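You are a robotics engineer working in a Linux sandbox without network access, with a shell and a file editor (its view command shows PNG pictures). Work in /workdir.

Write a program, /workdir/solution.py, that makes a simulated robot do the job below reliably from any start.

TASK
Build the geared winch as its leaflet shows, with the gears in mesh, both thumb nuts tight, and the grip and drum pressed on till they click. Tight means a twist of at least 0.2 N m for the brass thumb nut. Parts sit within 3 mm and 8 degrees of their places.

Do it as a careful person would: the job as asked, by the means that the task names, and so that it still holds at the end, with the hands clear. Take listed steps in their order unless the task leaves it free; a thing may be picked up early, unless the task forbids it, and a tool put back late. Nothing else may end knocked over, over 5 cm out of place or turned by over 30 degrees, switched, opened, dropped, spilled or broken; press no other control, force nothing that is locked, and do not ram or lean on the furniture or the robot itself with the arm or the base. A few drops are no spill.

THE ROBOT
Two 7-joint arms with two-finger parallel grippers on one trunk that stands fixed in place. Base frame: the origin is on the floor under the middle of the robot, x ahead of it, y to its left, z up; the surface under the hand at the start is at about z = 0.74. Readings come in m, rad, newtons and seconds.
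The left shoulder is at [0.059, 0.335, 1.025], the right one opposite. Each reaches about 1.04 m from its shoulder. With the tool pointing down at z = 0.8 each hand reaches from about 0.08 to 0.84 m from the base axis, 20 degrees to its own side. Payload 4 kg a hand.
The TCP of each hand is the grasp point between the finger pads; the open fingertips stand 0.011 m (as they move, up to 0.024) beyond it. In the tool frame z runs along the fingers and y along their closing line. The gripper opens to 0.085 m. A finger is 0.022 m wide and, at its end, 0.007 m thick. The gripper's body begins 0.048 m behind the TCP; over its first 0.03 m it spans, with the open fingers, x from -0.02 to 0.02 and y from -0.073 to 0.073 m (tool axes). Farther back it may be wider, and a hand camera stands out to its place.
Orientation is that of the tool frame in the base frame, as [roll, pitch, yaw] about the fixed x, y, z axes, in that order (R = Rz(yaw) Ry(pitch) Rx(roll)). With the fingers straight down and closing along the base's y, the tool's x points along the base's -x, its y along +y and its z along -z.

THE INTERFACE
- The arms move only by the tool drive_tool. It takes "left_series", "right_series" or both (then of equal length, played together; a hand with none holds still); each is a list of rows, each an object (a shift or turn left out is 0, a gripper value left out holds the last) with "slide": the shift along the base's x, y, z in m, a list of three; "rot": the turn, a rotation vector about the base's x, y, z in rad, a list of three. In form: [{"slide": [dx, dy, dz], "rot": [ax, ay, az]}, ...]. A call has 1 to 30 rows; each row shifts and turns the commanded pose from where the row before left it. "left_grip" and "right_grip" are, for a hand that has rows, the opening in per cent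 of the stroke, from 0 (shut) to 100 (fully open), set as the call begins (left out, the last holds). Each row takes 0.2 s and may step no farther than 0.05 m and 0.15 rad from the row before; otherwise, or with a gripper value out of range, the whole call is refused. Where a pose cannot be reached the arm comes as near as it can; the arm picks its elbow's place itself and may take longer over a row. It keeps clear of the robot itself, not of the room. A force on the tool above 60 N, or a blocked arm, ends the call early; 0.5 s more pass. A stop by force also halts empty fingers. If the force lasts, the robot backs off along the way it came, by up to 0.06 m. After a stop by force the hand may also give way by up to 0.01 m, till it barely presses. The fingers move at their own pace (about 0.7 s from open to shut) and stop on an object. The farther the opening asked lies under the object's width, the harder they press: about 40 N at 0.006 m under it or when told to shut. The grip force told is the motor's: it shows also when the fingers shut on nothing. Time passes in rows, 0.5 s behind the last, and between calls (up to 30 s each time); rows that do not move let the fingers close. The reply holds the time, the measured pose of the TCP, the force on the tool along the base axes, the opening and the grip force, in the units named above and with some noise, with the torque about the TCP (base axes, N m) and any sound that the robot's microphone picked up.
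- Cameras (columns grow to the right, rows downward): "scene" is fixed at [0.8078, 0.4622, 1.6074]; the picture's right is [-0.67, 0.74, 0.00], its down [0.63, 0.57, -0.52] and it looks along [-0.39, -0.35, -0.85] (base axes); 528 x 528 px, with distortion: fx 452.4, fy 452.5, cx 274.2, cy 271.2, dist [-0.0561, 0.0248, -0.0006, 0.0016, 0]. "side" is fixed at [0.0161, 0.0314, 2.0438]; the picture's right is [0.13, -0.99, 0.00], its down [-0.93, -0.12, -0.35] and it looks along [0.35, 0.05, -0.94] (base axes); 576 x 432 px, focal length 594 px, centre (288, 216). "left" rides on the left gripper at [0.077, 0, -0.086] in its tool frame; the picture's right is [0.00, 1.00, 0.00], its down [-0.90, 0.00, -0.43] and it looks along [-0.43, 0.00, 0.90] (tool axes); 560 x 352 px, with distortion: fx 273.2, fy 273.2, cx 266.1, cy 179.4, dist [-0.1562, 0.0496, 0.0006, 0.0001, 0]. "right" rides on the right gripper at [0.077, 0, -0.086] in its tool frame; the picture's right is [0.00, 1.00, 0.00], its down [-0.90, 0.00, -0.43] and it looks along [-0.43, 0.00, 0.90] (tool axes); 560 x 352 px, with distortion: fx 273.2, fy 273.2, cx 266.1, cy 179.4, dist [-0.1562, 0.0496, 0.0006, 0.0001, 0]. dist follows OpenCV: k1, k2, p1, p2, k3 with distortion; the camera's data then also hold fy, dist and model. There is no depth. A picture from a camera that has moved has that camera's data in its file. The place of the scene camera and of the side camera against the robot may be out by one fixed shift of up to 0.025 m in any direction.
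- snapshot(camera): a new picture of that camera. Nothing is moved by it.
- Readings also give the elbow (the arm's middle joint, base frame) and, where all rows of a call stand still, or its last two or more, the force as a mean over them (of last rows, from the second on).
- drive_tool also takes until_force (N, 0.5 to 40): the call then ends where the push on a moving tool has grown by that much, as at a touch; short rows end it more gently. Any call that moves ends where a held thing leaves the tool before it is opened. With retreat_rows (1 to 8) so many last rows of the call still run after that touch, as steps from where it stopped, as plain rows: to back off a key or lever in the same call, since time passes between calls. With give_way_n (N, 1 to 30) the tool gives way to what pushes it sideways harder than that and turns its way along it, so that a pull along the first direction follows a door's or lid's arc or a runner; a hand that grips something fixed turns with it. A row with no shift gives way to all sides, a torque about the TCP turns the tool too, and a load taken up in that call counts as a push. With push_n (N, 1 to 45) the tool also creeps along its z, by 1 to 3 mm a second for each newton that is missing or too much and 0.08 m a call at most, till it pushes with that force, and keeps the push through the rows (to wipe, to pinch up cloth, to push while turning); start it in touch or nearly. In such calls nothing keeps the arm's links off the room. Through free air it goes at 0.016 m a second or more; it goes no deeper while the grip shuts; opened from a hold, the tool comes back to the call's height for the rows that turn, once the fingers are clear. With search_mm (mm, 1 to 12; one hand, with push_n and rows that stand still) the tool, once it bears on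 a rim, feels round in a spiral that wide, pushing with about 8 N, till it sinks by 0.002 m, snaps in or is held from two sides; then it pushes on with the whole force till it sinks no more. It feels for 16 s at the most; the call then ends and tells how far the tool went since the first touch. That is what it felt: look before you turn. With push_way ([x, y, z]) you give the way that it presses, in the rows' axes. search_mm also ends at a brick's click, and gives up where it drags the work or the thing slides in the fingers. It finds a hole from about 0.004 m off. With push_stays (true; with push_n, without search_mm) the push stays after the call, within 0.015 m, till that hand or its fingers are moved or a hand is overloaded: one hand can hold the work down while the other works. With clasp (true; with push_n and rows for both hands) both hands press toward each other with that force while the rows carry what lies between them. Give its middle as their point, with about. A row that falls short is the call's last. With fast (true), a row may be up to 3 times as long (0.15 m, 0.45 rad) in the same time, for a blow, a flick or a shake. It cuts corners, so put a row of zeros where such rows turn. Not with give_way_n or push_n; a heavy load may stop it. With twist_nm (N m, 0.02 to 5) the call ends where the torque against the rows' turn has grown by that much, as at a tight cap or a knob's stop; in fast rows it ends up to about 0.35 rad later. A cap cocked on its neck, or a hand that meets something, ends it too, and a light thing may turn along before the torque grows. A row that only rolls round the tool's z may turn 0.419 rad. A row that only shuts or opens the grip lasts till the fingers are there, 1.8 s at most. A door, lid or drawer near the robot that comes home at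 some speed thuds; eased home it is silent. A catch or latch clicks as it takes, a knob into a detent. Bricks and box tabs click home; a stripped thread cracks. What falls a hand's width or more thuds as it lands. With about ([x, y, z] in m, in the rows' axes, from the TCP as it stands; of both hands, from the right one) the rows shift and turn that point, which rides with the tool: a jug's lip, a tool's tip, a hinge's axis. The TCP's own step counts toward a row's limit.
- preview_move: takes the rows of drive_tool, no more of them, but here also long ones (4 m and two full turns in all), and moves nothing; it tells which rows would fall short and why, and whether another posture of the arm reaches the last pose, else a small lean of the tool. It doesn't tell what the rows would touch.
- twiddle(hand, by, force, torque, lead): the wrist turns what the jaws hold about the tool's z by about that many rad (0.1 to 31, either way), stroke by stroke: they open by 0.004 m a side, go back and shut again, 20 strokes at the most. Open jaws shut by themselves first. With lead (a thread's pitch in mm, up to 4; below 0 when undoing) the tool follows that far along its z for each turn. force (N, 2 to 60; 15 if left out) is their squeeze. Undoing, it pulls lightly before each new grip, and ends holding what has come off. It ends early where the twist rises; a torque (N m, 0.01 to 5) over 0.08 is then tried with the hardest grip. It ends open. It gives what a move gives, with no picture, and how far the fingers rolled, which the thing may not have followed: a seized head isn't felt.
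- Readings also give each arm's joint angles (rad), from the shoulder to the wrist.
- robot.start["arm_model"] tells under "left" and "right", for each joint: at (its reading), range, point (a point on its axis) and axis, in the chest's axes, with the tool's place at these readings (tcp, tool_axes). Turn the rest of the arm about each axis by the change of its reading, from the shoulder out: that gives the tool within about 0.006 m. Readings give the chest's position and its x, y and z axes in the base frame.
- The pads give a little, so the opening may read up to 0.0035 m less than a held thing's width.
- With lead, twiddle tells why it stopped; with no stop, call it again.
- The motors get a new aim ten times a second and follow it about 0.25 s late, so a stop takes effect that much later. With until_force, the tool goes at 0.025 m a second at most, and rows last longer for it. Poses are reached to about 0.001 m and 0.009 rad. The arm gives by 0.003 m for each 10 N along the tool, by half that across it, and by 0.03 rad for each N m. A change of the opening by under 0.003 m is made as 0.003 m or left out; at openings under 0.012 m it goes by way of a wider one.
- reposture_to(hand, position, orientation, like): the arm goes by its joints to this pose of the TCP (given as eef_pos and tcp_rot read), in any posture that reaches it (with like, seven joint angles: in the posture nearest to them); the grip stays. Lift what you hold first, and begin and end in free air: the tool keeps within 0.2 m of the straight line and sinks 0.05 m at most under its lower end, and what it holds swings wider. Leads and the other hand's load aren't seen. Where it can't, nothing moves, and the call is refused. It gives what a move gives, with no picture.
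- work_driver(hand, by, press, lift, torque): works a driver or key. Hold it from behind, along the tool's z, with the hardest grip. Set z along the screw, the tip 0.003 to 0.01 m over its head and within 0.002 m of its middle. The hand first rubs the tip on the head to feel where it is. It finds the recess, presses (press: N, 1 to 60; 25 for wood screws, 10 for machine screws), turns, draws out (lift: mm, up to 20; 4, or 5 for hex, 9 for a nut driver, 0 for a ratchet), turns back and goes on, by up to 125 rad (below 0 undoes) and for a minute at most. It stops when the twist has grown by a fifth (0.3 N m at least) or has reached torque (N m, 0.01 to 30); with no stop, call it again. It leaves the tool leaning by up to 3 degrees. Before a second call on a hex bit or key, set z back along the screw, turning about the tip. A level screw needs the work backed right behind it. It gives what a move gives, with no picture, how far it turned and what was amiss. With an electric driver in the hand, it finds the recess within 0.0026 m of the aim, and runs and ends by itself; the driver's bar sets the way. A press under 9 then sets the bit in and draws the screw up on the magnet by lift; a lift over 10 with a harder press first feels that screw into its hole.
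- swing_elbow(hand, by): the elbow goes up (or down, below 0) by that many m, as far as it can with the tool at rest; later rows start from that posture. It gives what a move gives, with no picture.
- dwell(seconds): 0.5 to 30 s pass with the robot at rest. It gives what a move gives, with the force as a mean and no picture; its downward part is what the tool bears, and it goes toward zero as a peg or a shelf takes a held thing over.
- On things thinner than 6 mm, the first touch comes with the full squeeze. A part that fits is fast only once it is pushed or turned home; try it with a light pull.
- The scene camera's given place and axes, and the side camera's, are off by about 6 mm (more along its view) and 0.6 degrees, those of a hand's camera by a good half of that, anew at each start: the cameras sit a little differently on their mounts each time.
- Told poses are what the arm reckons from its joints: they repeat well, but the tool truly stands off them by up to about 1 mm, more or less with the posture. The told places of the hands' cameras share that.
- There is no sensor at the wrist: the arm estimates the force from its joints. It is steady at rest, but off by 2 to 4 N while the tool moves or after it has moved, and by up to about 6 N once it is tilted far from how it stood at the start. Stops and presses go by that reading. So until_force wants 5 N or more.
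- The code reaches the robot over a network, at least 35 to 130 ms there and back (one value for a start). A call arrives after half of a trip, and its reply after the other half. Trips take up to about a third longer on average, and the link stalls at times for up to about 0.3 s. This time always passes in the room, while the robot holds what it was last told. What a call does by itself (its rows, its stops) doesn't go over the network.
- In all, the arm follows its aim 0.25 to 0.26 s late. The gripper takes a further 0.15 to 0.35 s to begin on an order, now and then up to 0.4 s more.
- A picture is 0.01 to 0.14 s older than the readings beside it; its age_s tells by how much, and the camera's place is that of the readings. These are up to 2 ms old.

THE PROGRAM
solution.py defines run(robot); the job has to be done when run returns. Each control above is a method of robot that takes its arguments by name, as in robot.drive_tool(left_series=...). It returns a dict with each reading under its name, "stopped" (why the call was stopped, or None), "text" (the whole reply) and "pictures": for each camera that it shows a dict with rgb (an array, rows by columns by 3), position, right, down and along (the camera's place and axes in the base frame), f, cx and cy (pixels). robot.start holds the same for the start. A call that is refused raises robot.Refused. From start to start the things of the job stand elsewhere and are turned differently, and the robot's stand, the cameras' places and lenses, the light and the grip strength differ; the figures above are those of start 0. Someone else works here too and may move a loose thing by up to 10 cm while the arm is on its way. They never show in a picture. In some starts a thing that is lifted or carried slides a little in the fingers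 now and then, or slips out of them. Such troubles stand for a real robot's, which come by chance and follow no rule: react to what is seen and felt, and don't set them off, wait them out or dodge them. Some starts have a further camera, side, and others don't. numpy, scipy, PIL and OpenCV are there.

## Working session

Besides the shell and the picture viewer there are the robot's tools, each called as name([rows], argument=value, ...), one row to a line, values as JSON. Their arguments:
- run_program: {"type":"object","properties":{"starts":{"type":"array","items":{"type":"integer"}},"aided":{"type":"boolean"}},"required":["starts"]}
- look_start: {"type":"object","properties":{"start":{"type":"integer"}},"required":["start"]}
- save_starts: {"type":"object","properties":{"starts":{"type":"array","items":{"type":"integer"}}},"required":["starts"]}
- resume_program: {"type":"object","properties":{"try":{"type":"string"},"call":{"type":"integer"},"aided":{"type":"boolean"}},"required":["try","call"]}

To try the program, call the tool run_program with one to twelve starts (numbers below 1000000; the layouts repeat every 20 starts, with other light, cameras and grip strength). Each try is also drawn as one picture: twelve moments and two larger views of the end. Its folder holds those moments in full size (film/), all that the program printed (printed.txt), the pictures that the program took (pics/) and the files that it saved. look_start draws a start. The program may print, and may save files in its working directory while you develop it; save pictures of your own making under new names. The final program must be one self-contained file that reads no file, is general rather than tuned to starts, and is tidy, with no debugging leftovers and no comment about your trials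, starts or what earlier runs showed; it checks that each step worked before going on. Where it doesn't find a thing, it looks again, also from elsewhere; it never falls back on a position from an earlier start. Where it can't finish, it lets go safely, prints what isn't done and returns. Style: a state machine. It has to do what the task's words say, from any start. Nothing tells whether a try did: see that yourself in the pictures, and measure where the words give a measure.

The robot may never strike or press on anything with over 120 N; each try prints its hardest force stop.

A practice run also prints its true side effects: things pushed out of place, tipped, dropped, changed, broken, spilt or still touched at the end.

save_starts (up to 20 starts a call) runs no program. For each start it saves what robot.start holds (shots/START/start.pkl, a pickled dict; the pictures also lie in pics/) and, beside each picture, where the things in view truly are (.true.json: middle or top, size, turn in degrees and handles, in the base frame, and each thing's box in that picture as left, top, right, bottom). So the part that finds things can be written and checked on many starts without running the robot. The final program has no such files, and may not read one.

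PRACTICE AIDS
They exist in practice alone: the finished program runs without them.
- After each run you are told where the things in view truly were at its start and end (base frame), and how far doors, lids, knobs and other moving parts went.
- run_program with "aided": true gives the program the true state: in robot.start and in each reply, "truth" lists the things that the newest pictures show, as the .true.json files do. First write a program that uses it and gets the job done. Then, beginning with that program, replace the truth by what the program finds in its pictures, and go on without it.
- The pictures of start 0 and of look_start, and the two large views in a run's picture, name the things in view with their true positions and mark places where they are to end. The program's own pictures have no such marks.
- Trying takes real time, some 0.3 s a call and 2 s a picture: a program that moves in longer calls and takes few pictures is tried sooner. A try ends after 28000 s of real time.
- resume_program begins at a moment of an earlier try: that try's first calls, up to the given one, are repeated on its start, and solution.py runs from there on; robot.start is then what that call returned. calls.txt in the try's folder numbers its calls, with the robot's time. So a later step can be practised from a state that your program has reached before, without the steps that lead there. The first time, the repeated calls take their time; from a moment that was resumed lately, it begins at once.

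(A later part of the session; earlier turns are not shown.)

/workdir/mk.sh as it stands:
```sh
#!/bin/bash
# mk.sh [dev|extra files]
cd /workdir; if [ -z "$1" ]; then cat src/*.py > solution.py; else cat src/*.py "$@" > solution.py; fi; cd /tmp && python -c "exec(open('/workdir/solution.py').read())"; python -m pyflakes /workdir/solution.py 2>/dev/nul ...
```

```bash
cd /workdir; cat src/50_hand.py src/60_arm.py src/70_room.py
```

```text
# ---------------------------------------------------------------- the hand, and ways to hold a part

STROKE = 85 * MM
CAMERA_ON_TOOL = np.array([77, 0, -86]) * MM


def fingertip(opening):
    """How far beyond the TCP the fingers end."""
    return np.sqrt((57.15 * MM) ** 2 - (opening / 2 - 4.9 * MM) ** 2) - 33.2 * MM


def shell(x, y, z, step):
    """Points on the faces of a box, from its (low, high) along each axis in mm."""
    ticks = [np.linspace(low, high, int(np.ceil((high - low) / step)) + 1) for low, high in (x, y, z)]
    points = np.stack(np.meshgrid(*ticks), -1).reshape(-1, 3)
    return points[((points == points.min(0)) | (points == points.max(0))).any(1)] * MM


HOUSING = np.concatenate([
    shell((-20, 20), (-73, 73), (-100, -48), 12),  # gripper's body
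    shell((30, 102), (-28, 28), (-125, -83), 12),  # camera
    shell((-58, -20), (-30, 30), (-125, -83), 12),  # box opposite the camera
    shell((-48, 48), (-48, 48), (-260, -100), 12),  # wrist
])


@lru_cache
def finger_points(narrow, wide):
    """The room that the fingers take as they go between two openings."""
    tip, inner, outer = fingertip(narrow) / MM, narrow / 2 / MM, wide / 2 / MM
    finger = np.concatenate([shell((-11, 11), (inner, outer + 7), (tip - 6, tip), 3.2),
                             shell((-11, 11), (inner, outer + 13.5), (tip - 38, tip - 6), 5.5),
                             shell((-15, 15), (inner + 7, outer + 32), (tip - 65, tip - 38), 6.5)])
    return np.concatenate([finger, finger * [1, -1, 1]])


def hand_block(tool):
    return box_mm((0, 0), (0, 0), (-400, 25), 105).placed(tool)


@dataclass(frozen=True)
class Grasp:
    """The tool's pose at a part, the opening to come and go with, and the drawback."""
    tool: Pose
    opening: float
    cost: float


@lru_cache
def grasps(kind):
    """All ways to hold a part across its y axis, best first: long contact with the pads, little lean, roomy jaws."""
    waist, width = kind.waist, kind.waist.width * MM
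    tip = fingertip(width)
    contact = np.outer(np.arange(waist.low + 0.25, waist.high, 0.5), UP * MM)
    wider = [block for block in kind.shape.blocks if block.radius > width / 2 + MM]
    heights = np.arange(waist.low - 6, waist.high - 2, 1.5 if waist.high - waist.low < 25 else 3)
    found = []
    for lean, side, height in product(range(-60, 61, 10), range(-9, 10, 3), heights):
        rot = turn([0, lean * DEG, 0]) @ pointing_down(0)
        tool = Pose(np.array([side, 0, height]) * MM - rot[:, 2] * tip, rot)
        across, _, along = tool.inverse().apply(contact).T
        touch = 0.5 * np.sum((abs(across) < 9.5 * MM) & (along < tip) & (along > tip - 28 * MM))
        if touch >= 4 and clearance(wider, tool.apply(finger_points(width, width + 12 * MM)), MM) >= MM:
            cost = 2 * ramp(touch, min(18, waist.high - waist.low), 3) ** 2 + (lean / 35) ** 2 + (side / 9) ** 2
            found += [Grasp(tool, width + 12 * MM, cost), Grasp(tool, width + 7 * MM, cost + 0.8)]
    return sorted(found, key=lambda grasp: grasp.cost)


# ---------------------------------------------------------------- an arm

class Setback(Exception):
    """Something did not go as planned; the state machine decides how to go on."""


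class Arm:
    def __init__(self, robot, hand):
        self.robot, self.hand, self.reply = robot, hand, robot.start
        self.side = 1 if hand == "left" else -1
        self.kinematics = Kinematics(robot.start["arm_model"][hand], np.array(robot.start["chest position"]))
        self.home = Pose([0.3, 0.38 * self.side, 1.0], pointing_down(np.pi))
        self.aim = self.pose  # the commanded pose, from which rows count
        self.mount = np.zeros(6)
        self.plate = None  # where the plate is by this arm's readings
        self.load = None  # the held part, in the tool's axes
        self.clicks = 0

    def reading(self, name):
        return np.array(self.reply[f"{self.hand}_{name}"])

    @property
    def pose(self):
        return Pose(self.reading("eef_pos"), Rotation.from_euler("xyz", self.reading("tcp_rot")).as_matrix())

    @property
    def points(self):
        """The hand and its load, in the tool's axes."""
        opening = round(float(self.reading("opening")), 3)
        carried = [self.load.pose.apply(self.load.kind.shape.hull)] if self.load else []
        return np.concatenate([finger_points(opening, opening), HOUSING, *carried])

    def grips(self, kind):
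        return -3.8 * MM < self.reading("opening") - kind.waist.width * MM < 2 * MM

    def joints_for(self, pose):
        """Joint angles for a pose that is not too far over on the other arm's side, or None."""
        return self.kinematics.solve(pose) if pose.pos[1] * self.side > -0.25 else None

    def note(self, reply, aim=None):
        """Take in a reply; returns whether the call ran to its end."""
        self.reply = reply
        self.aim = self.pose if aim is None or reply["stopped"] else aim
        self.clicks += bool(re.search(r"heard:.*(snap|click)", reply["text"]))
        if self.load and not self.grips(self.load.kind):
            self.load = None
            raise Setback("the part has left the fingers")
        return not reply["stopped"]

    def drive(self, rows, aim=None, **options):
        return self.note(self.robot.drive_tool(**{f"{self.hand}_series": rows}, **options), aim)

    def glide(self, goal, step=15 * MM, **options):
        """Go straight to a pose."""
        shift, spin = goal.pos - self.aim.pos, turn_vector(goal.rot @ self.aim.rot.T)
        count = int(np.clip(np.ceil(max(np.linalg.norm(shift) / step, np.linalg.norm(spin) / 0.1)), 1, 29))
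        rows = [{"slide": (shift / count).tolist(), "rot": (spin / count).tolist()}] * count
        return self.drive(rows + [{}], goal, **options)

    def roll_to(self, goal):
        """The turn about the tool's z that brings the last joint to its angle at a pose."""
        return (self.joints_for(goal)[6] - self.reading("joint angles")[6]) * self.kinematics.signs[6]

    def swing(self, goal):
        """Go by the joints to a pose, with the elbow up; a mere roll is quicker in rows."""
        joints, roll = self.joints_for(goal), self.roll_to(goal)
        if abs(roll) > 0.3 and np.allclose(self.aim.spun(roll).apply(HOUSING), goal.apply(HOUSING), 0, 8 * MM):
            roll += wrap((self.aim.inverse() @ goal).heading - roll)
            count = int(abs(roll) / 0.3) + 1
            arrived = self.drive([{"rot": (self.aim.axis * roll / count).tolist()}] * count + [{}], self.aim.spun(roll))
        else:
            orientation = Rotation.from_matrix(goal.rot).as_euler("xyz").tolist()
            arrived = self.note(self.robot.reposture_to(hand=self.hand, position=goal.pos.tolist(),
                                                        orientation=orientation, like=joints.tolist()), goal)
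        if not arrived:
            raise Setback(self.reply["stopped"])

    def push_down(self, force, **options):
        self.drive([{}] * 5, push_n=force, push_way=[0, 0, -1], **options)

    def open(self, opening):
        self.load = None
        self.drive([{}], self.aim, **{f"{self.hand}_grip": float(np.clip(100 * opening / STROKE, 0, 100))})

    def shut(self):
        self.open(0.0)

    def look(self, in_tool=False):
        """A picture of the hand's camera, placed in the base frame or in the tool's axes."""
        self.drive([{}], self.aim)
        picture = self.robot.snapshot(camera=self.hand)["pictures"][self.hand]
        return View(picture, self.mount, self.pose.apply(CAMERA_ON_TOOL), self.pose if in_tool else Pose())


# ---------------------------------------------------------------- the room, and planning moves in it

TIGHT = 1.2 * MM
ROOMY = 12 * MM
HOVER_Z = 0.875


@dataclass(frozen=True)
class Goal:
    """A part's pose at rest, the spins about its axis (degrees) that do as well, and its depth on a peg or in a hole."""
    pose: Pose
    spins: range
    depth: float = 0.0


@dataclass(frozen=True)
class Choice:
    """A tool pose to work at, its drawback, and how far above its rest a part is let go there."""
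    tool: Pose = None
    cost: float = np.inf
    drop: float = 0.0


class Room:
    def __init__(self, arms):
        self.arms = arms
        self.plate = Pose([0.45, 0, PLATE_Z])
        self.leaflet = None
        self.loose = []
        self.built = {}

    def fixed(self, blocks):
        return [block.placed(self.plate) for block in blocks]

    def things(self, without=None):
        """All that stands on the bench, as blocks."""
        parts = [part for part in [*self.loose, *self.built.values()] if part is not without]
        leaflet = LEAFLET.placed(self.leaflet) if self.leaflet else LEAFLET_UNKNOWN.placed(self.plate)
        return [leaflet, *self.fixed(FIXTURES), *(b.placed(part.pose) for part in parts for b in part.kind.shape.blocks)]

    def in_the_way(self, arm):
        """What a travelling hand keeps clear of."""
        hands = [hand_block(other.pose) for other in self.arms if other is not arm]
        return [*self.fixed([LITTER]), *hands, *self.things()]

    def clear_of_all(self, arm, tool, way, points):
        """The nearest pose along a way at which a hand is in free air."""
        blocks = self.in_the_way(arm)
        poses = (tool.shifted(way * distance) for distance in np.arange(0, 0.2, 5 * MM))
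        return next((pose for pose in poses if clearance(blocks, pose.apply(points), 1) > ROOMY + 3 * MM),
                    tool.shifted(way * 0.08))

    def routes(self, arm, goal):
        """Lists of poses by which the arm can swing to a goal, lowest and shortest first."""
        if arm.joints_for(goal) is None:
            return
        here, roll, blocks, points = arm.aim, arm.roll_to(goal), self.in_the_way(arm), arm.points
        margin = min(clearance(blocks, pose.apply(points), ROOMY) for pose in (here, goal)) - 4 * MM

        @lru_cache(None)
        def is_clear(*ends):
            start, end = (arm.reading("joint angles") if pose is here else arm.joints_for(pose) for pose in ends)
            if start is None or end is None:
                return False
            count = int(abs(end - start) @ [80, 80, 40, 60, 30, 30, 10]) + 2
            poses = (arm.kinematics.forward(joints)[0] for joints in np.linspace(end, start, count, endpoint=False))
            return all(clearance(blocks, pose.apply(points), ROOMY) >= margin for pose in poses)

        def detours(pose):
            inward = unit((arm.kinematics.shoulder - pose.pos) * [1, 1, 0])
            steps = ((0.02, 0), (0.05, 0), (0.05, 0.06), (0.1, 0.03), (0.16, 0.1))
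            return [[], *([pose.shifted(UP * up + inward * back)] for up, back in steps)]

        starts = [(rank, first + rolled) for rank, first in enumerate(detours(here))
                  for rolled in [[[here, *first][-1].spun(roll)]] * int(abs(roll) > 0.5) + [[]]]
        hubs = [(0, []), (7, [Pose([0.38, (here.pos[1] + goal.pos[1]) / 2, 1.0], arm.home.rot)])]
        for legs in sorted(product(starts, hubs, enumerate(detours(goal))), key=lambda legs: sum(leg[0] for leg in legs)):
            stops = [stop for _, leg in legs for stop in leg] + [goal]
            if all(is_clear(*pair) for pair in pairwise([here, *stops])):
                yield stops

    def viewpoint(self, arm, point, back, yaw, pitch=0):
        """A free pose that points the tool at a place from a distance, leaning no more than it must; or None."""
        across = np.cross(UP, unit((point - arm.kinematics.shoulder) * [1, 1, 0]))
        blocks = self.in_the_way(arm)
        for farther, lean in product((0, 0.03), (0, -10, 10, -20, 20, -30)):
            rot = turn(across * lean * DEG) @ pointing_down(yaw * DEG) @ turn([0, pitch * DEG, 0])
            pose = Pose(point - (back + farther) * rot[:, 2], rot)
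            if arm.joints_for(pose) is not None and clearance(blocks, pose.apply(arm.points), ROOMY) >= ROOMY:
                return pose
        return None

    def viewpoints(self, arm, point, back):
        """Poses round a place: first two that see it from opposite sides, then the most different others."""
        poses = [pose for yaw in range(0, 360, 30) if (pose := self.viewpoint(arm, point, back, yaw))]
        eye = {pose: unit(pose.apply(CAMERA_ON_TOOL) - point) for pose in poses}
        roll = {pose: abs(arm.roll_to(pose)) for pose in poses}
        pairs = combinations(sorted(poses, key=roll.get), 2)
        chosen = list(max(pairs, default=poses, key=lambda pair: np.linalg.norm(eye[pair[0]] - eye[pair[1]])
                          - 0.02 * roll[pair[0]] - 0.3 * abs(eye[pair[0]][2] - eye[pair[1]][2])))
        while len(chosen) < min(4, len(poses)):
            chosen.append(max(poses, key=lambda pose: min(np.linalg.norm(eye[pose] - eye[c]) for c in chosen)))
        return chosen

    def resting_places(self, kind, near):
        """Goals where a part can be put by, standing, to be taken up afresh."""
        things = self.things()
        if kind is BRIDGE:
            return [Goal(self.plate @ BRIDGE_REST, range(0, 360, 180))]
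        if kind is AXLE:
            slots = [self.plate @ slot for slot in RACK_SLOTS]
            return [Goal(slot, range(0, 360, 15), RACK_DEPTH) for slot in slots
                    if all(part.distance(slot.pos) > 15 * MM for part in self.loose)]
        spots = level_grid(self.plate @ at_mm(-30, 0, -14), 0.1, 0.34, 20 * MM).reshape(-1, 3)
        blocks = [*things, *self.fixed(SURFACES[2:])]
        room = np.min([block.distance(spots + UP * 5 * MM) for block in blocks], axis=0)
        best = np.argsort(0.05 * np.linalg.norm(spots - near, axis=1) - np.minimum(room, 70 * MM))
        return [Goal(Pose(spot), range(0, 360, 15)) for spot in spots[best[:2]]]


class Planner:
    """Chooses how a hand takes a part and how it stands to put it down."""

    def __init__(self, room, part=None):
        self.arms, self.surfaces, self.things = room.arms, room.fixed(SURFACES), room.things(without=part)

    def best(self, arm, choices, fingers, limit=np.inf, backwards=False):
        """The choice with the least drawback that the arm can reach, and leave upwards and perhaps backwards too."""
        best = Choice(cost=limit)
        for choice in sorted(choices, key=lambda choice: choice.cost):
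            if choice.cost >= best.cost - 0.1:
                break
            tool = choice.tool
            poses = [tool, *(tool.shifted(way * max(HOVER_Z - tool.pos[2], 0.03) / max(way[2], 0.7))
                             for way in [UP, -tool.axis][:1 + backwards])]
            if (clearance(self.surfaces, tool.apply(fingers), TIGHT) < TIGHT
                    or any(arm.joints_for(pose) is None for pose in poses)):
                continue
            room = clearance(self.things, tool.apply(fingers), ROOMY)
            cost = choice.cost + ramp(room, ROOMY, TIGHT) ** 2 + 0.03 * abs(arm.roll_to(tool))
            if room >= TIGHT and cost < best.cost:
                housing = np.concatenate([pose.apply(HOUSING) for pose in poses])
                blocks = [*self.surfaces, *self.things, *(hand_block(a.home) for a in self.arms if a is not arm)]
                if clearance(blocks, housing, ROOMY) >= ROOMY / 2:
                    best = Choice(tool, cost, choice.drop)
        return best if best.tool else Choice()

    def pick(self, arm, part, grasp, limit):
        kind, ends = part.kind, [part.pose]
        if kind.reversible:
            ends.append(part.pose @ Pose(UP * kind.shape.height, turn([np.pi, 0, 0])))
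        tools = [end.spun(way * DEG) @ grasp.tool for end in ends for way in kind.waist.ways]
        choices = [Choice(tool, ((np.pi - tool.tilt) / (35 * DEG)) ** 2 + 0.1 * abs(tool.rot[0, 0]) + 3 * tool.rot[2, 1] ** 2)
                   for tool in tools if tool.tilt > 115 * DEG]
        return self.best(arm, choices, finger_points(kind.waist.width * MM, grasp.opening), limit, backwards=True)

    def place(self, arm, load, opening, goal, limit=np.inf):
        """How to stand for a load (a part in the tool's axes) to meet a goal."""
        drops = np.arange(0, max(goal.depth - 5 * MM, MM), 3 * MM)
        tools = [goal.pose.spun(spin * DEG) @ load.pose.inverse() for spin in goal.spins]
        choices = [Choice(tool.shifted(UP * drop), drop / (3 * MM) + 0.1 * abs(tool.rot[0, 0]), drop)
                   for tool in tools for drop in drops[:6]]
        return self.best(arm, choices, finger_points(load.kind.waist.width * MM, opening), limit)

    def plan(self, arm, part, goal):
        """The grasp that suits both the part and the goal best, or None."""
        best, limit = None, np.inf
        for grasp in grasps(part.kind):
            if grasp.cost > limit - 0.25:
                break
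            pick = self.pick(arm, part, grasp, limit - grasp.cost)
            if pick.tool:
                load = Part(part.kind, grasp.tool.inverse().spun(-part.kind.waist.ways[0] * DEG))
                place = self.place(arm, load, grasp.opening, goal, limit - grasp.cost - pick.cost)
                if place.tool:
                    limit = grasp.cost + pick.cost + place.cost
                    best = Grasp(pick.tool, grasp.opening, limit)
        return best
```

```bash
cd /workdir; cat src/80_machine.py; cat devwrap.py
```

```text
# ---------------------------------------------------------------- the state machine

SETBACKS_PER_STEP = 10
FEEL = 8  # N: the push that ends a guarded move
NUT_TORQUE = 0.35
NUT_LEAD = 1.25


class State(Enum):
    ORIENT = auto()
    CALIBRATE = auto()
    SURVEY = auto()
    LOCATE = auto()
    PICK = auto()
    CARRY = auto()
    LOWER = auto()
    INSPECT = auto()
    SCREW = auto()
    PRESS = auto()
    NEXT = auto()
    RECOVER = auto()
    FINISH = auto()
    END = auto()


class Builder:
    """Each state is the method of its name, and returns the next state."""

    def __init__(self, robot):
        self.robot = robot
        self.arms = [Arm(robot, hand) for hand in HANDS]
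        self.room = Room(self.arms)
        self.todo = list(STEPS)
        self.surveys = 0
        self.part = None  # the loose part to be picked
        self.opening = STROKE  # the opening with which the fingers come and go
        self.goal = None  # where the held part is to be let go
        self.target = None  # its exact pose then
        self.begin_step()

    def begin_step(self):
        self.setbacks = 0
        self.decoys = []  # places where the step's part was looked for in vain
        self.put_by = False  # whether the held part is to be put down and taken up afresh
        self.perched = False  # whether the part hangs on its peg above its seat
        self.fastened = False

    def run(self):
        state = State.ORIENT
        while state is not State.END:
            try:
                state = getattr(self, state.name.lower())()
            except (Setback, self.robot.Refused) as trouble:
                print(f"{state.name}: {trouble}")
                self.setbacks += 1
                state = State.RECOVER if self.setbacks <= SETBACKS_PER_STEP else State.FINISH

    # -------------------------------------------------------------- moves that several states make

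    @property
    def step(self):
        return self.todo[0]

    def travel(self, goal):
        for stops in self.room.routes(self.arm, goal):
            try:
                for stop in stops:
                    self.arm.swing(stop)
                return
            except self.robot.Refused:
                continue
        raise Setback(f"the {self.arm.hand} arm has no free way")

    def park(self):
        if np.linalg.norm(self.arm.pose.pos - self.arm.home.pos) > 5 * MM:
            self.travel(self.arm.home)

    def use(self, arm):
        """Work with this arm, the other one parked."""
        self.arm = next(other for other in self.arms if other is not arm)
        self.park()
        self.arm = arm

    def withdraw(self, way=UP):
        """Go straight into free air, far enough for the fingers to open."""
        points = np.concatenate([self.arm.points, finger_points(0.0, STROKE)])
        self.arm.glide(self.room.clear_of_all(self.arm, self.arm.aim, way, points))

    def look_from(self, poses):
        if self.arm.reading("opening") < STROKE - 3 * MM:
            self.arm.open(STROKE)
        views = []
        for pose in filter(None, poses):
            self.travel(pose)
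            views.append(self.arm.look())
            allow_for_board(views[-1], self.room.plate)
        return views

    def seat(self):
        """The step's goal; a wheel is turned so that its gaps meet the teeth of the gear before it."""
        step, plate, heading = self.step, self.arm.plate, 0.0
        if step.meshes:
            heading = -(self.room.built[STEPS[STEPS.index(step) - 1]].pose.heading - plate.heading) / 2
        return Goal((plate @ at_mm(0, step.y, step.rest)).spun(heading), range(0, 360, 180 if step.kind is BRIDGE else 15),
                    (step.entry - step.rest) * MM)

    def stand_over(self, height, opening):
        """Bring a hand, pointing down, over the step's peg; returns the pose with the fingertips at a height (mm)."""
        planner, found = Planner(self.room, self.room.built[self.step]), {}
        for arm in self.arms:
            point = arm.plate.apply(np.array([0, self.step.y, height]) * MM)
            tools = [Pose(point + UP * fingertip(opening), pointing_down(yaw * DEG)) for yaw in range(0, 360, 30)]
            cost = np.linalg.norm(arm.kinematics.shoulder - point) - 0.1 * (arm is self.arm)
            found[arm] = planner.best(arm, [Choice(tool, cost + 0.2 * (1 - tool.rot[0, 0])) for tool in tools],
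                                      finger_points(opening, opening))
        arm = min(found, key=lambda arm: found[arm].cost)
        if found[arm].tool is None:
            raise Setback(f"no hand can stand over the {self.step.kind.name}")
        self.use(arm)
        arm.open(opening)
        self.travel(self.room.clear_of_all(arm, found[arm].tool, UP, arm.points))
        return found[arm].tool

    # -------------------------------------------------------------- getting to know the bench

    def orient(self):
        """Find the base plate: in the first pictures, or else from above the bench."""
        def views():
            yield from (View(self.robot.start["pictures"][hand]) for hand in HANDS if not self.setbacks)
            for arm, y in product(self.arms, (0.1, -0.1)):
                self.use(arm)
                yield from self.look_from([Pose([0.46, y * arm.side, 0.98], pointing_down(arm.side * 90 * DEG))])

        plate = next(filter(None, map(find_plate, views())), None)
        if plate is None:
            raise Setback("the base plate is not to be seen")
        self.room.plate = Pose([*plate.pos[:2], PLATE_Z], turn(UP * plate.heading))
        return State.CALIBRATE

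    def calibrate(self):
        """Measure how each camera sits on its hand, and where the plate is, from the plate's holes."""
        shots = [(30, 0.16, 180, 0), (30, 0.09, 180, 0), (80, 0.09, 180, 0), (-30, 0.09, 180, 20),
                 (30, 0.09, 90, 0), (0, 0.09, 270, 0), (0, 0.09, 270, -25)]
        for arm in self.arms:
            self.use(arm)
            views = self.look_from([self.room.viewpoint(arm, self.room.plate.apply([-20 * MM, y * MM * arm.side, 0]),
                                                        back, yaw * arm.side, pitch) for y, back, yaw, pitch in shots])
            mount, plate, miss = calibrate(views, self.room.plate)
            if miss > 0.6:
                raise Setback(f"the {arm.hand} camera's pictures of the plate don't agree")
            arm.mount, arm.plate = mount, plate
        self.room.plate = Pose([*np.mean([arm.plate.pos[:2] for arm in self.arms], 0), PLATE_Z], plate.rot)
        self.room.loose = [Part(AXLE, self.room.plate @ slot) for slot in RACK_SLOTS]
        self.room.loose.append(Part(BRIDGE, self.room.plate @ BRIDGE_REST))
        return State.SURVEY

    def survey(self):
        """Find the leaflet and the loose parts, each time from other places."""
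        room, views = self.room, []
        x, skew = ((-30, 0), (-80, 20), (10, -20))[self.surveys % 3]
        self.surveys += 1
        for arm in sorted(self.arms, key=lambda arm: arm is not self.arm):
            self.use(arm)
            views += self.look_from([room.viewpoint(arm, room.plate.apply([x * MM, y * MM * arm.side, 0]), 0.2,
                                                    (yaw + skew) * arm.side)
                                     for y, yaw in ((110, 270), (330, 270), (330, 90), (110, 90))])
        room.leaflet = find_leaflet(views, room.plate) or room.leaflet
        room.loose = [part for part in room.loose if part.kind in (AXLE, BRIDGE)]
        wanted = Counter(step.kind for step in self.todo) - Counter(part.kind for part in room.loose)
        seen = [sighting for kind in wanted for sighting in sightings(kind, views, room.plate, self.ruled_out)]
        room.loose += likeliest(list(wanted.elements()), seen)
        if self.setbacks % 4 == 3:
            self.decoys.clear()
        return State.LOCATE

    def ruled_out(self, kind, place):
        known = [part for part in [*self.room.built.values(), *self.room.loose] if part.kind.colour == kind.colour]
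        blocks = [self.room.things()[0], *(block.placed(part.pose) for part in known for block in part.kind.shape.blocks)]
        column = place + np.outer(np.arange(0, 60, 10), UP * MM)
        return (clearance(blocks, column, 1) < 4 * MM
                or kind is self.step.kind and any(np.linalg.norm((place - d)[:2]) < 15 * MM for d in self.decoys))

    # -------------------------------------------------------------- one part

    def drawback(self, arm, part):
        """How ill an arm suits the taking of a part to its seat."""
        grasp = Planner(self.room, part).plan(arm, part, self.seat())
        return (grasp.cost if grasp else 20) + 3 * part.distance(arm.kinematics.shoulder) - 0.4 * (arm is self.arm)

    def locate(self):
        """Look closely at the step's part."""
        room, kind = self.room, self.step.kind
        rough = min((part for part in room.loose if part.kind is kind), default=None,
                    key=lambda part: part.distance(self.seat().pose.pos))
        if rough is None:
            raise Setback(f"no {kind.name} is to be seen")
        self.use(min(self.arms, key=lambda arm: self.drawback(arm, rough)))
        poses = room.viewpoints(self.arm, rough.middle, 0.09)
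        if len(poses) < 2:
            raise Setback(f"the {kind.name} is out of reach")
        views = self.look_from(poses[:2])
        score, pose = identify(rough, views, room.plate, {step.kind for step in self.todo})
        if 0.25 < score < 0.6 and kind is not AXLE or pose.tilt > 2 * DEG and score > 0.25:
            views += self.look_from(poses[2:])
            score, pose = identify(Part(kind, pose), views, room.plate, {step.kind for step in self.todo})
        if score < (0.3 if kind is AXLE else 0.5):
            room.loose.remove(rough)
            self.decoys.append(rough.middle)
            raise Setback(f"the {kind.name} is not where it was")
        rough.pose, self.part = pose, rough
        return State.PICK

    def choose_grasp(self):
        """A grasp that serves the seat, or else one with which the part can be put by."""
        planner = Planner(self.room, self.part)
        for goal in [self.seat(), *self.room.resting_places(self.part.kind, self.part.middle)]:
            for arm in sorted(self.arms, key=lambda arm: arm is not self.arm):
                if grasp := planner.plan(arm, self.part, goal):
                    return arm, grasp
        raise Setback(f"there is no way to take the {self.part.kind.name}")

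    def pick(self):
        part, self.perched = self.part, False
        arm, grasp = self.choose_grasp()
        self.use(arm)
        tool, self.opening = grasp.tool, grasp.opening
        arm.open(self.opening)
        self.travel(self.room.clear_of_all(arm, tool, -tool.axis, arm.points))
        arm.glide(tool, 5 * MM, until_force=FEEL)
        if np.linalg.norm(arm.pose.pos - tool.pos) > 2.5 * MM:
            self.withdraw(-tool.axis)
            raise Setback(f"the fingers met something at the {part.kind.name}")
        arm.shut()
        if not arm.grips(part.kind):
            raise Setback(f"the fingers did not get the {part.kind.name}")
        held = Pose(arm.pose.pos, tool.rot).inverse() @ part.pose
        if held.axis[2] > 0:
            held = held @ Pose(UP * part.kind.shape.height, turn([np.pi, 0, 0]))
        self.room.loose.remove(part)
        self.put_by = False
        arm.load = Part(part.kind, Pose(held.pos * [1, 0, 1], held.rot))
        self.withdraw()
        return State.CARRY

    def carry(self):
        """Bring the part over its seat, or over a free place, and see how it sits in the fingers."""
        arm, load, planner = self.arm, self.arm.load, Planner(self.room)
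        seat, others = self.seat(), self.room.resting_places(load.kind, arm.pose.pos)
        for goal in [*others, seat] if self.put_by else [seat, *others]:
            if (place := planner.place(arm, load, self.opening, goal)).tool:
                break
        else:
            raise Setback(f"there is no way to put the {load.kind.name} down")
        self.goal, self.target, self.put_by = goal, place.tool @ load.pose, goal is not seat
        self.travel(self.room.clear_of_all(arm, place.tool.shifted(UP * (goal.depth - place.drop)), UP, arm.points))
        find_in_hand(load, arm.look(in_tool=True))
        return State.LOWER

    def lower(self):
        """Let the part down onto its peg or into its hole, feeling for the way where it sticks, and let go."""
        arm, kind, grasp = self.arm, self.arm.load.kind, self.arm.load.pose.inverse()
        tool, searched = self.target @ grasp, False
        depth = self.goal.pose.pos[2] + self.goal.depth - self.target.pos[2]
        twists = [0.012, -0.012] if kind is BRIDGE else [4 * DEG, -4 * DEG, 7.5 * DEG] * self.step.meshes

        def short():
            return arm.pose.pos[2] - tool.pos[2]

        if arm.glide(tool.shifted(UP * (depth + 3 * MM)), 5 * MM, until_force=FEEL):
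            arm.glide(tool.shifted(-UP * MM), 2.5 * MM, until_force=FEEL)
        while self.goal.depth and 1.5 * MM < short() < depth + 8 * MM and (twists or not searched):
            if twists and (searched or short() < depth - 3 * MM):
                tool = self.target.spun(twists.pop(0)) @ grasp
                arm.glide(tool.shifted(UP * (short() + 2 * MM)))
            else:
                arm.push_down(10, search_mm=4)
                tool, searched = Pose([*arm.pose.pos[:2], tool.pos[2]], tool.rot), True
            if short() > 1.5 * MM:
                arm.glide(tool.shifted(-UP * MM), 2.5 * MM, until_force=FEEL)
        if short() > (max(depth - 3 * MM, 1.5 * MM) if self.goal.depth else 12 * MM):
            raise Setback(f"the {kind.name} does not go down")
        placed = arm.pose @ arm.load.pose
        part = Part(kind, Pose([*placed.pos[:2], self.goal.pose.pos[2]], turn(UP * placed.heading)))
        arm.open(self.opening)
        if self.put_by:
            self.room.loose.append(part)
        else:
            self.room.built[self.step] = part
        self.withdraw()
        return State.LOCATE if self.put_by else State.INSPECT

    def inspect(self):
        """See from both sides of the plate that the part sits where it belongs."""
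        step, room = self.step, self.room
        part = room.built[step]
        seat = Pose([*part.pose.pos[:2], self.seat().pose.pos[2]], part.pose.rot)
        views = self.look_from([
            next(filter(None, (room.viewpoint(self.arm, part.middle, 0.08, yaw * self.arm.side, pitch)
                               for pitch, yaw in product((-15, 0), yaws))), None)
            for yaws in ((180, 150, 210, 120, 240), (30, 330, 60, 300, 90, 270))])
        score, pose = find_on_peg(step, views, seat)
        part.pose = Pose([*seat.pos[:2], pose.pos[2]], turn(UP * pose.heading))
        if score < 0.25:
            del room.built[step]
            raise Setback(f"the {step.kind.name} is not on its seat")
        if step.fastening and not self.fastened:
            return State[step.fastening.upper()]
        if pose.pos[2] - self.arm.plate.pos[2] > (step.home + 4) * MM:
            self.fastened, self.perched = False, not step.fastening
            raise Setback(f"the {step.kind.name} sits too high")
        return State.NEXT

    def screw(self):
        """Run the nut down until a further turn at full torque no longer moves it."""
        tool = self.stand_over(self.step.home + 5, 38 * MM)
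        arm = self.arm
        for _ in range(7):
            arm.glide(Pose(tool.pos, arm.aim.rot), 5 * MM, until_force=FEEL)
            reply = self.robot.twiddle(hand=arm.hand, by=31, force=20, torque=NUT_TORQUE, lead=NUT_LEAD)
            arm.note(reply)
            rolled = re.search(r"fingers rolled: (-?[\d.]+)", reply["text"])
            if "torque" in (reply["stopped"] or "") and rolled and float(rolled[1]) < 0.3:
                self.fastened = True
                self.withdraw()
                return State.INSPECT
        raise Setback("the thumb nut does not come tight")

    def press(self):
        """Press on the part with shut fingers, harder and harder, until it clicks."""
        kind = self.step.kind
        tool = self.stand_over(self.step.rest + kind.shape.height / MM, 0.0)
        arm, clicks = self.arm, self.arm.clicks
        arm.glide(tool.shifted(-UP * 3 * MM), 2.5 * MM, until_force=6)
        for force in (18, 27, 36, 45):
            arm.push_down(force)
            if arm.clicks > clicks:
                self.fastened = True
                self.withdraw()
                return State.INSPECT
        raise Setback(f"the {kind.name} does not click")

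    def next(self):
        self.todo.pop(0)
        self.begin_step()
        return State.LOCATE if self.todo else State.FINISH

    # -------------------------------------------------------------- setbacks and the end

    def recover(self):
        """Get the hand clear and take up the work at the right place."""
        arm = self.arm
        if self.arms[-1].plate is None:
            return State.ORIENT
        if not arm.load and arm.reading("opening") < self.opening - 3 * MM:
            arm.open(self.opening)
        self.withdraw()
        if arm.load:
            self.put_by = True
            return State.CARRY
        if self.perched:
            self.part = self.room.built.pop(self.step)
            self.room.loose.append(self.part)
            return State.PICK
        if self.step in self.room.built:
            return State.INSPECT
        return State.SURVEY if len(self.room.loose) < len(self.todo) else State.LOCATE

    def finish(self):
        """Put down whatever is held, take the hands away and tell what is left."""
        try:
            if self.arm.load:
                self.arm.glide(Pose([*self.arm.aim.pos[:2], TABLE_Z], self.arm.aim.rot), 5 * MM, until_force=FEEL)
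                self.arm.open(self.opening)
            self.withdraw()
            self.park()
        except (Setback, self.robot.Refused) as trouble:
            print(f"FINISH: {trouble}")
        print("Not done: " + ", ".join(step.kind.name for step in self.todo) if self.todo else "The winch is built.")
        return State.END


def run(robot):
    Builder(robot).run()


# ======== DEV WRAPPER
import pickle as _pk, builtins as _bi, time as _tm, traceback as _tb
_log=open('log.txt','w'); np.set_printoptions(precision=1,suppress=True,linewidth=220)
def _L(*a): _bi.print(*a,file=_log,flush=True)
def print(*a): _L('!!',_D.n,*a); _bi.print(_D.n,*a)
_T0=_tm.time()
class _D: n=0; shots=[]; state=''; B=None; truth=None; snaps={}
class _Proxy:
    def __init__(s,r): s._r=r; s.start=r.start; s.Refused=r.Refused
    def __getattr__(s,name):
        def call(**k):
            _D.n+=1
            try: r=getattr(s._r,name)(**k)
            except s.Refused as e: _L('  ',_D.n,name,'REFUSED',str(e)[:200]); raise
            h=k.get('hand') or k.get('camera') or ('left' if 'left_series' in k else 'right')
            if name=='snapshot':
                a=[a for a in _D.B.arms if a.hand==h][0]; _D.truth=r.get('truth'); p=dict(r['pictures'][h]); p['rgb']=cv2.imencode('.png',p['rgb'])[1]
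                _D.shots.append(dict(n=_D.n,tag='%s %d %s'%(_D.state,17-len(_D.B.todo),_D.B.step.kind.name),hand=h,pic=p,pos=a.reading('eef_pos'),rot=a.reading('tcp_rot'),truth=_D.truth,mount=a.mount,plate=(_D.B.room.plate.pos,_D.B.room.plate.rot),aplate=a.plate and (a.plate.pos,a.plate.rot),load=a.load and (a.load.pose.pos,a.load.pose.rot)))
                return r
            ex=[l for l in r['text'].split('\n') if not l.startswith(('left_','right_','chest','time','stopped','left joints','right joints'))]
            o={a:b for a,b in k.items() if a in('until_force','push_n','search_mm','left_grip','right_grip')}
            if r['stopped'] or ex or 'push_n' in o or k.get(h+'_grip')==0:
                _L('  ',_D.n,name[:5],h[0],'t%.0f'%r['time'],np.array(r[h+'_eef_pos'])*1e3,'F',np.array(r[h+'_ft_force']),'w%.1f'%(r[h+'_opening']*1e3),*['%s=%.0f'%(a[:5],b) for a,b in o.items()],(r['stopped'] or '').replace('the force on the tool changed by as much as was asked','FELT').split('; the commanded')[0][:130],*ex)
            return r
        return call
def _tr(kind,p):
    T=[t for t in _D.truth or [] if kind.name.split()[-1] in t['name'] and (kind.name.split()[0] in t['name'])]
    if not T: return ''
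    t=min(T,key=lambda t:np.linalg.norm(np.array(t['centre'])-p)); return 'err %s tilt %s'%((p-t['centre'])*1e3,t['tilt'])
def _spy(name,fmt):
    f=globals()[name]
    def g(*a,**k):
        t=_tm.process_time(); r=f(*a,**k); _L('    %s %.1fs'%(name,_tm.process_time()-t),fmt(a,r)); return r
    globals()[name]=g
def _pp(k,p): return '%s tilt %.0f hd %.1f %s'%(Part(k,p).middle*1e3,p.tilt/DEG,p.heading/DEG,_tr(k,Part(k,p).middle))
_spy('calibrate',lambda a,r:'%d views %s %s hd %.1f rms %.2f'%(len(a[0]),r[0]*1e3,r[1].pos*1e3,r[1].heading*1e3,r[2]))
_spy('pinpoint',lambda a,r:'%s %.2f %s'%(a[0].name,r[0],_pp(a[0],r[1])))
_spy('identify',lambda a,r:'%s %d views %.2f %s'%(a[0].kind.name,len(a[1]),r[0],_pp(a[0].kind,r[1]) if a[0].kind is AXLE else ''))
_spy('likeliest',lambda a,r:'; '.join('%s %s'%(p.kind.name[:6],(p.middle[:2]*1e3).round()) for p in r)+' of %d'%len(a[0]))
_spy('find_leaflet',lambda a,r:r and '%s %.0f'%(r.pos*1e3,r.heading/DEG))
_spy('find_on_peg',lambda a,r:'%.2f d %s %s'%(r[0],(r[1].pos-a[2].pos)*1e3,_pp(a[0].kind,r[1])))
_spy('find_in_hand',lambda a,r:'%.2f d %s %s | was %s'%(r[0],(r[1].pos-a[0].pose.pos)*1e3,turn_vector(r[1].rot@a[0].pose.rot.T)/DEG,_pp(a[0].kind,_D.B.arm.pose@a[0].pose)))
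_plan=Planner.plan
def _plan2(s,arm,part,goal):
    t=_tm.process_time(); r=_plan(s,arm,part,goal)
    if _D.state=='pick' or not r: _L('    plan %.1fs'%(_tm.process_time()-t),arm.hand,r and 'lean %.0f tip %s open %.0f cost %.2f tooltilt %.0f'%(np.arccos(min(1,abs(r.tool.axis@part.pose.axis)))/DEG,part.pose.inverse().apply(r.tool.apply(UP*fingertip(part.kind.waist.width*MM)))*1e3,r.opening*1e3,r.cost,180-r.tool.tilt/DEG))
    return r
Planner.plan=_plan2
def _hook(name):
    f=getattr(Builder,name)
    def g(s):
        _D.state=name
        if name in('locate','survey','recover','screw','press','finish'):
            _L(_D.n,name.upper(),17-len(s.todo),s.todo[0].kind.name if s.todo else '','t%.0f real%.0f'%(s.arm.reply['time'],_tm.time()-_T0))
        r=f(s)
        if name=='lower': _L('    lower end',(s.room.built[s.step].pose.pos-s.goal.pose.pos)*1e3 if s.step in s.room.built else 'put by','drop %.0f'%((s.target.pos-s.goal.pose.pos)[2]*1e3))
        return r
    setattr(Builder,name,g)
for _s in State:
    if _s is not State.END: _hook(_s.name.lower())
def run(robot):
    _D.B=Builder(_Proxy(robot))
    try: _D.B.run()
    except Exception: _L(_tb.format_exc()); _bi.print(_tb.format_exc()[-600:])
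    finally:
        for i in range(0,len(_D.shots),90): _pk.dump(_D.shots[i:i+90],open('shots%d.pkl'%(i//90),'wb'))
```

```bash
cd /workdir; ./mk.sh devwrap.py; wc solution.py
```

```text
 1619  9539 79409 solution.py
```

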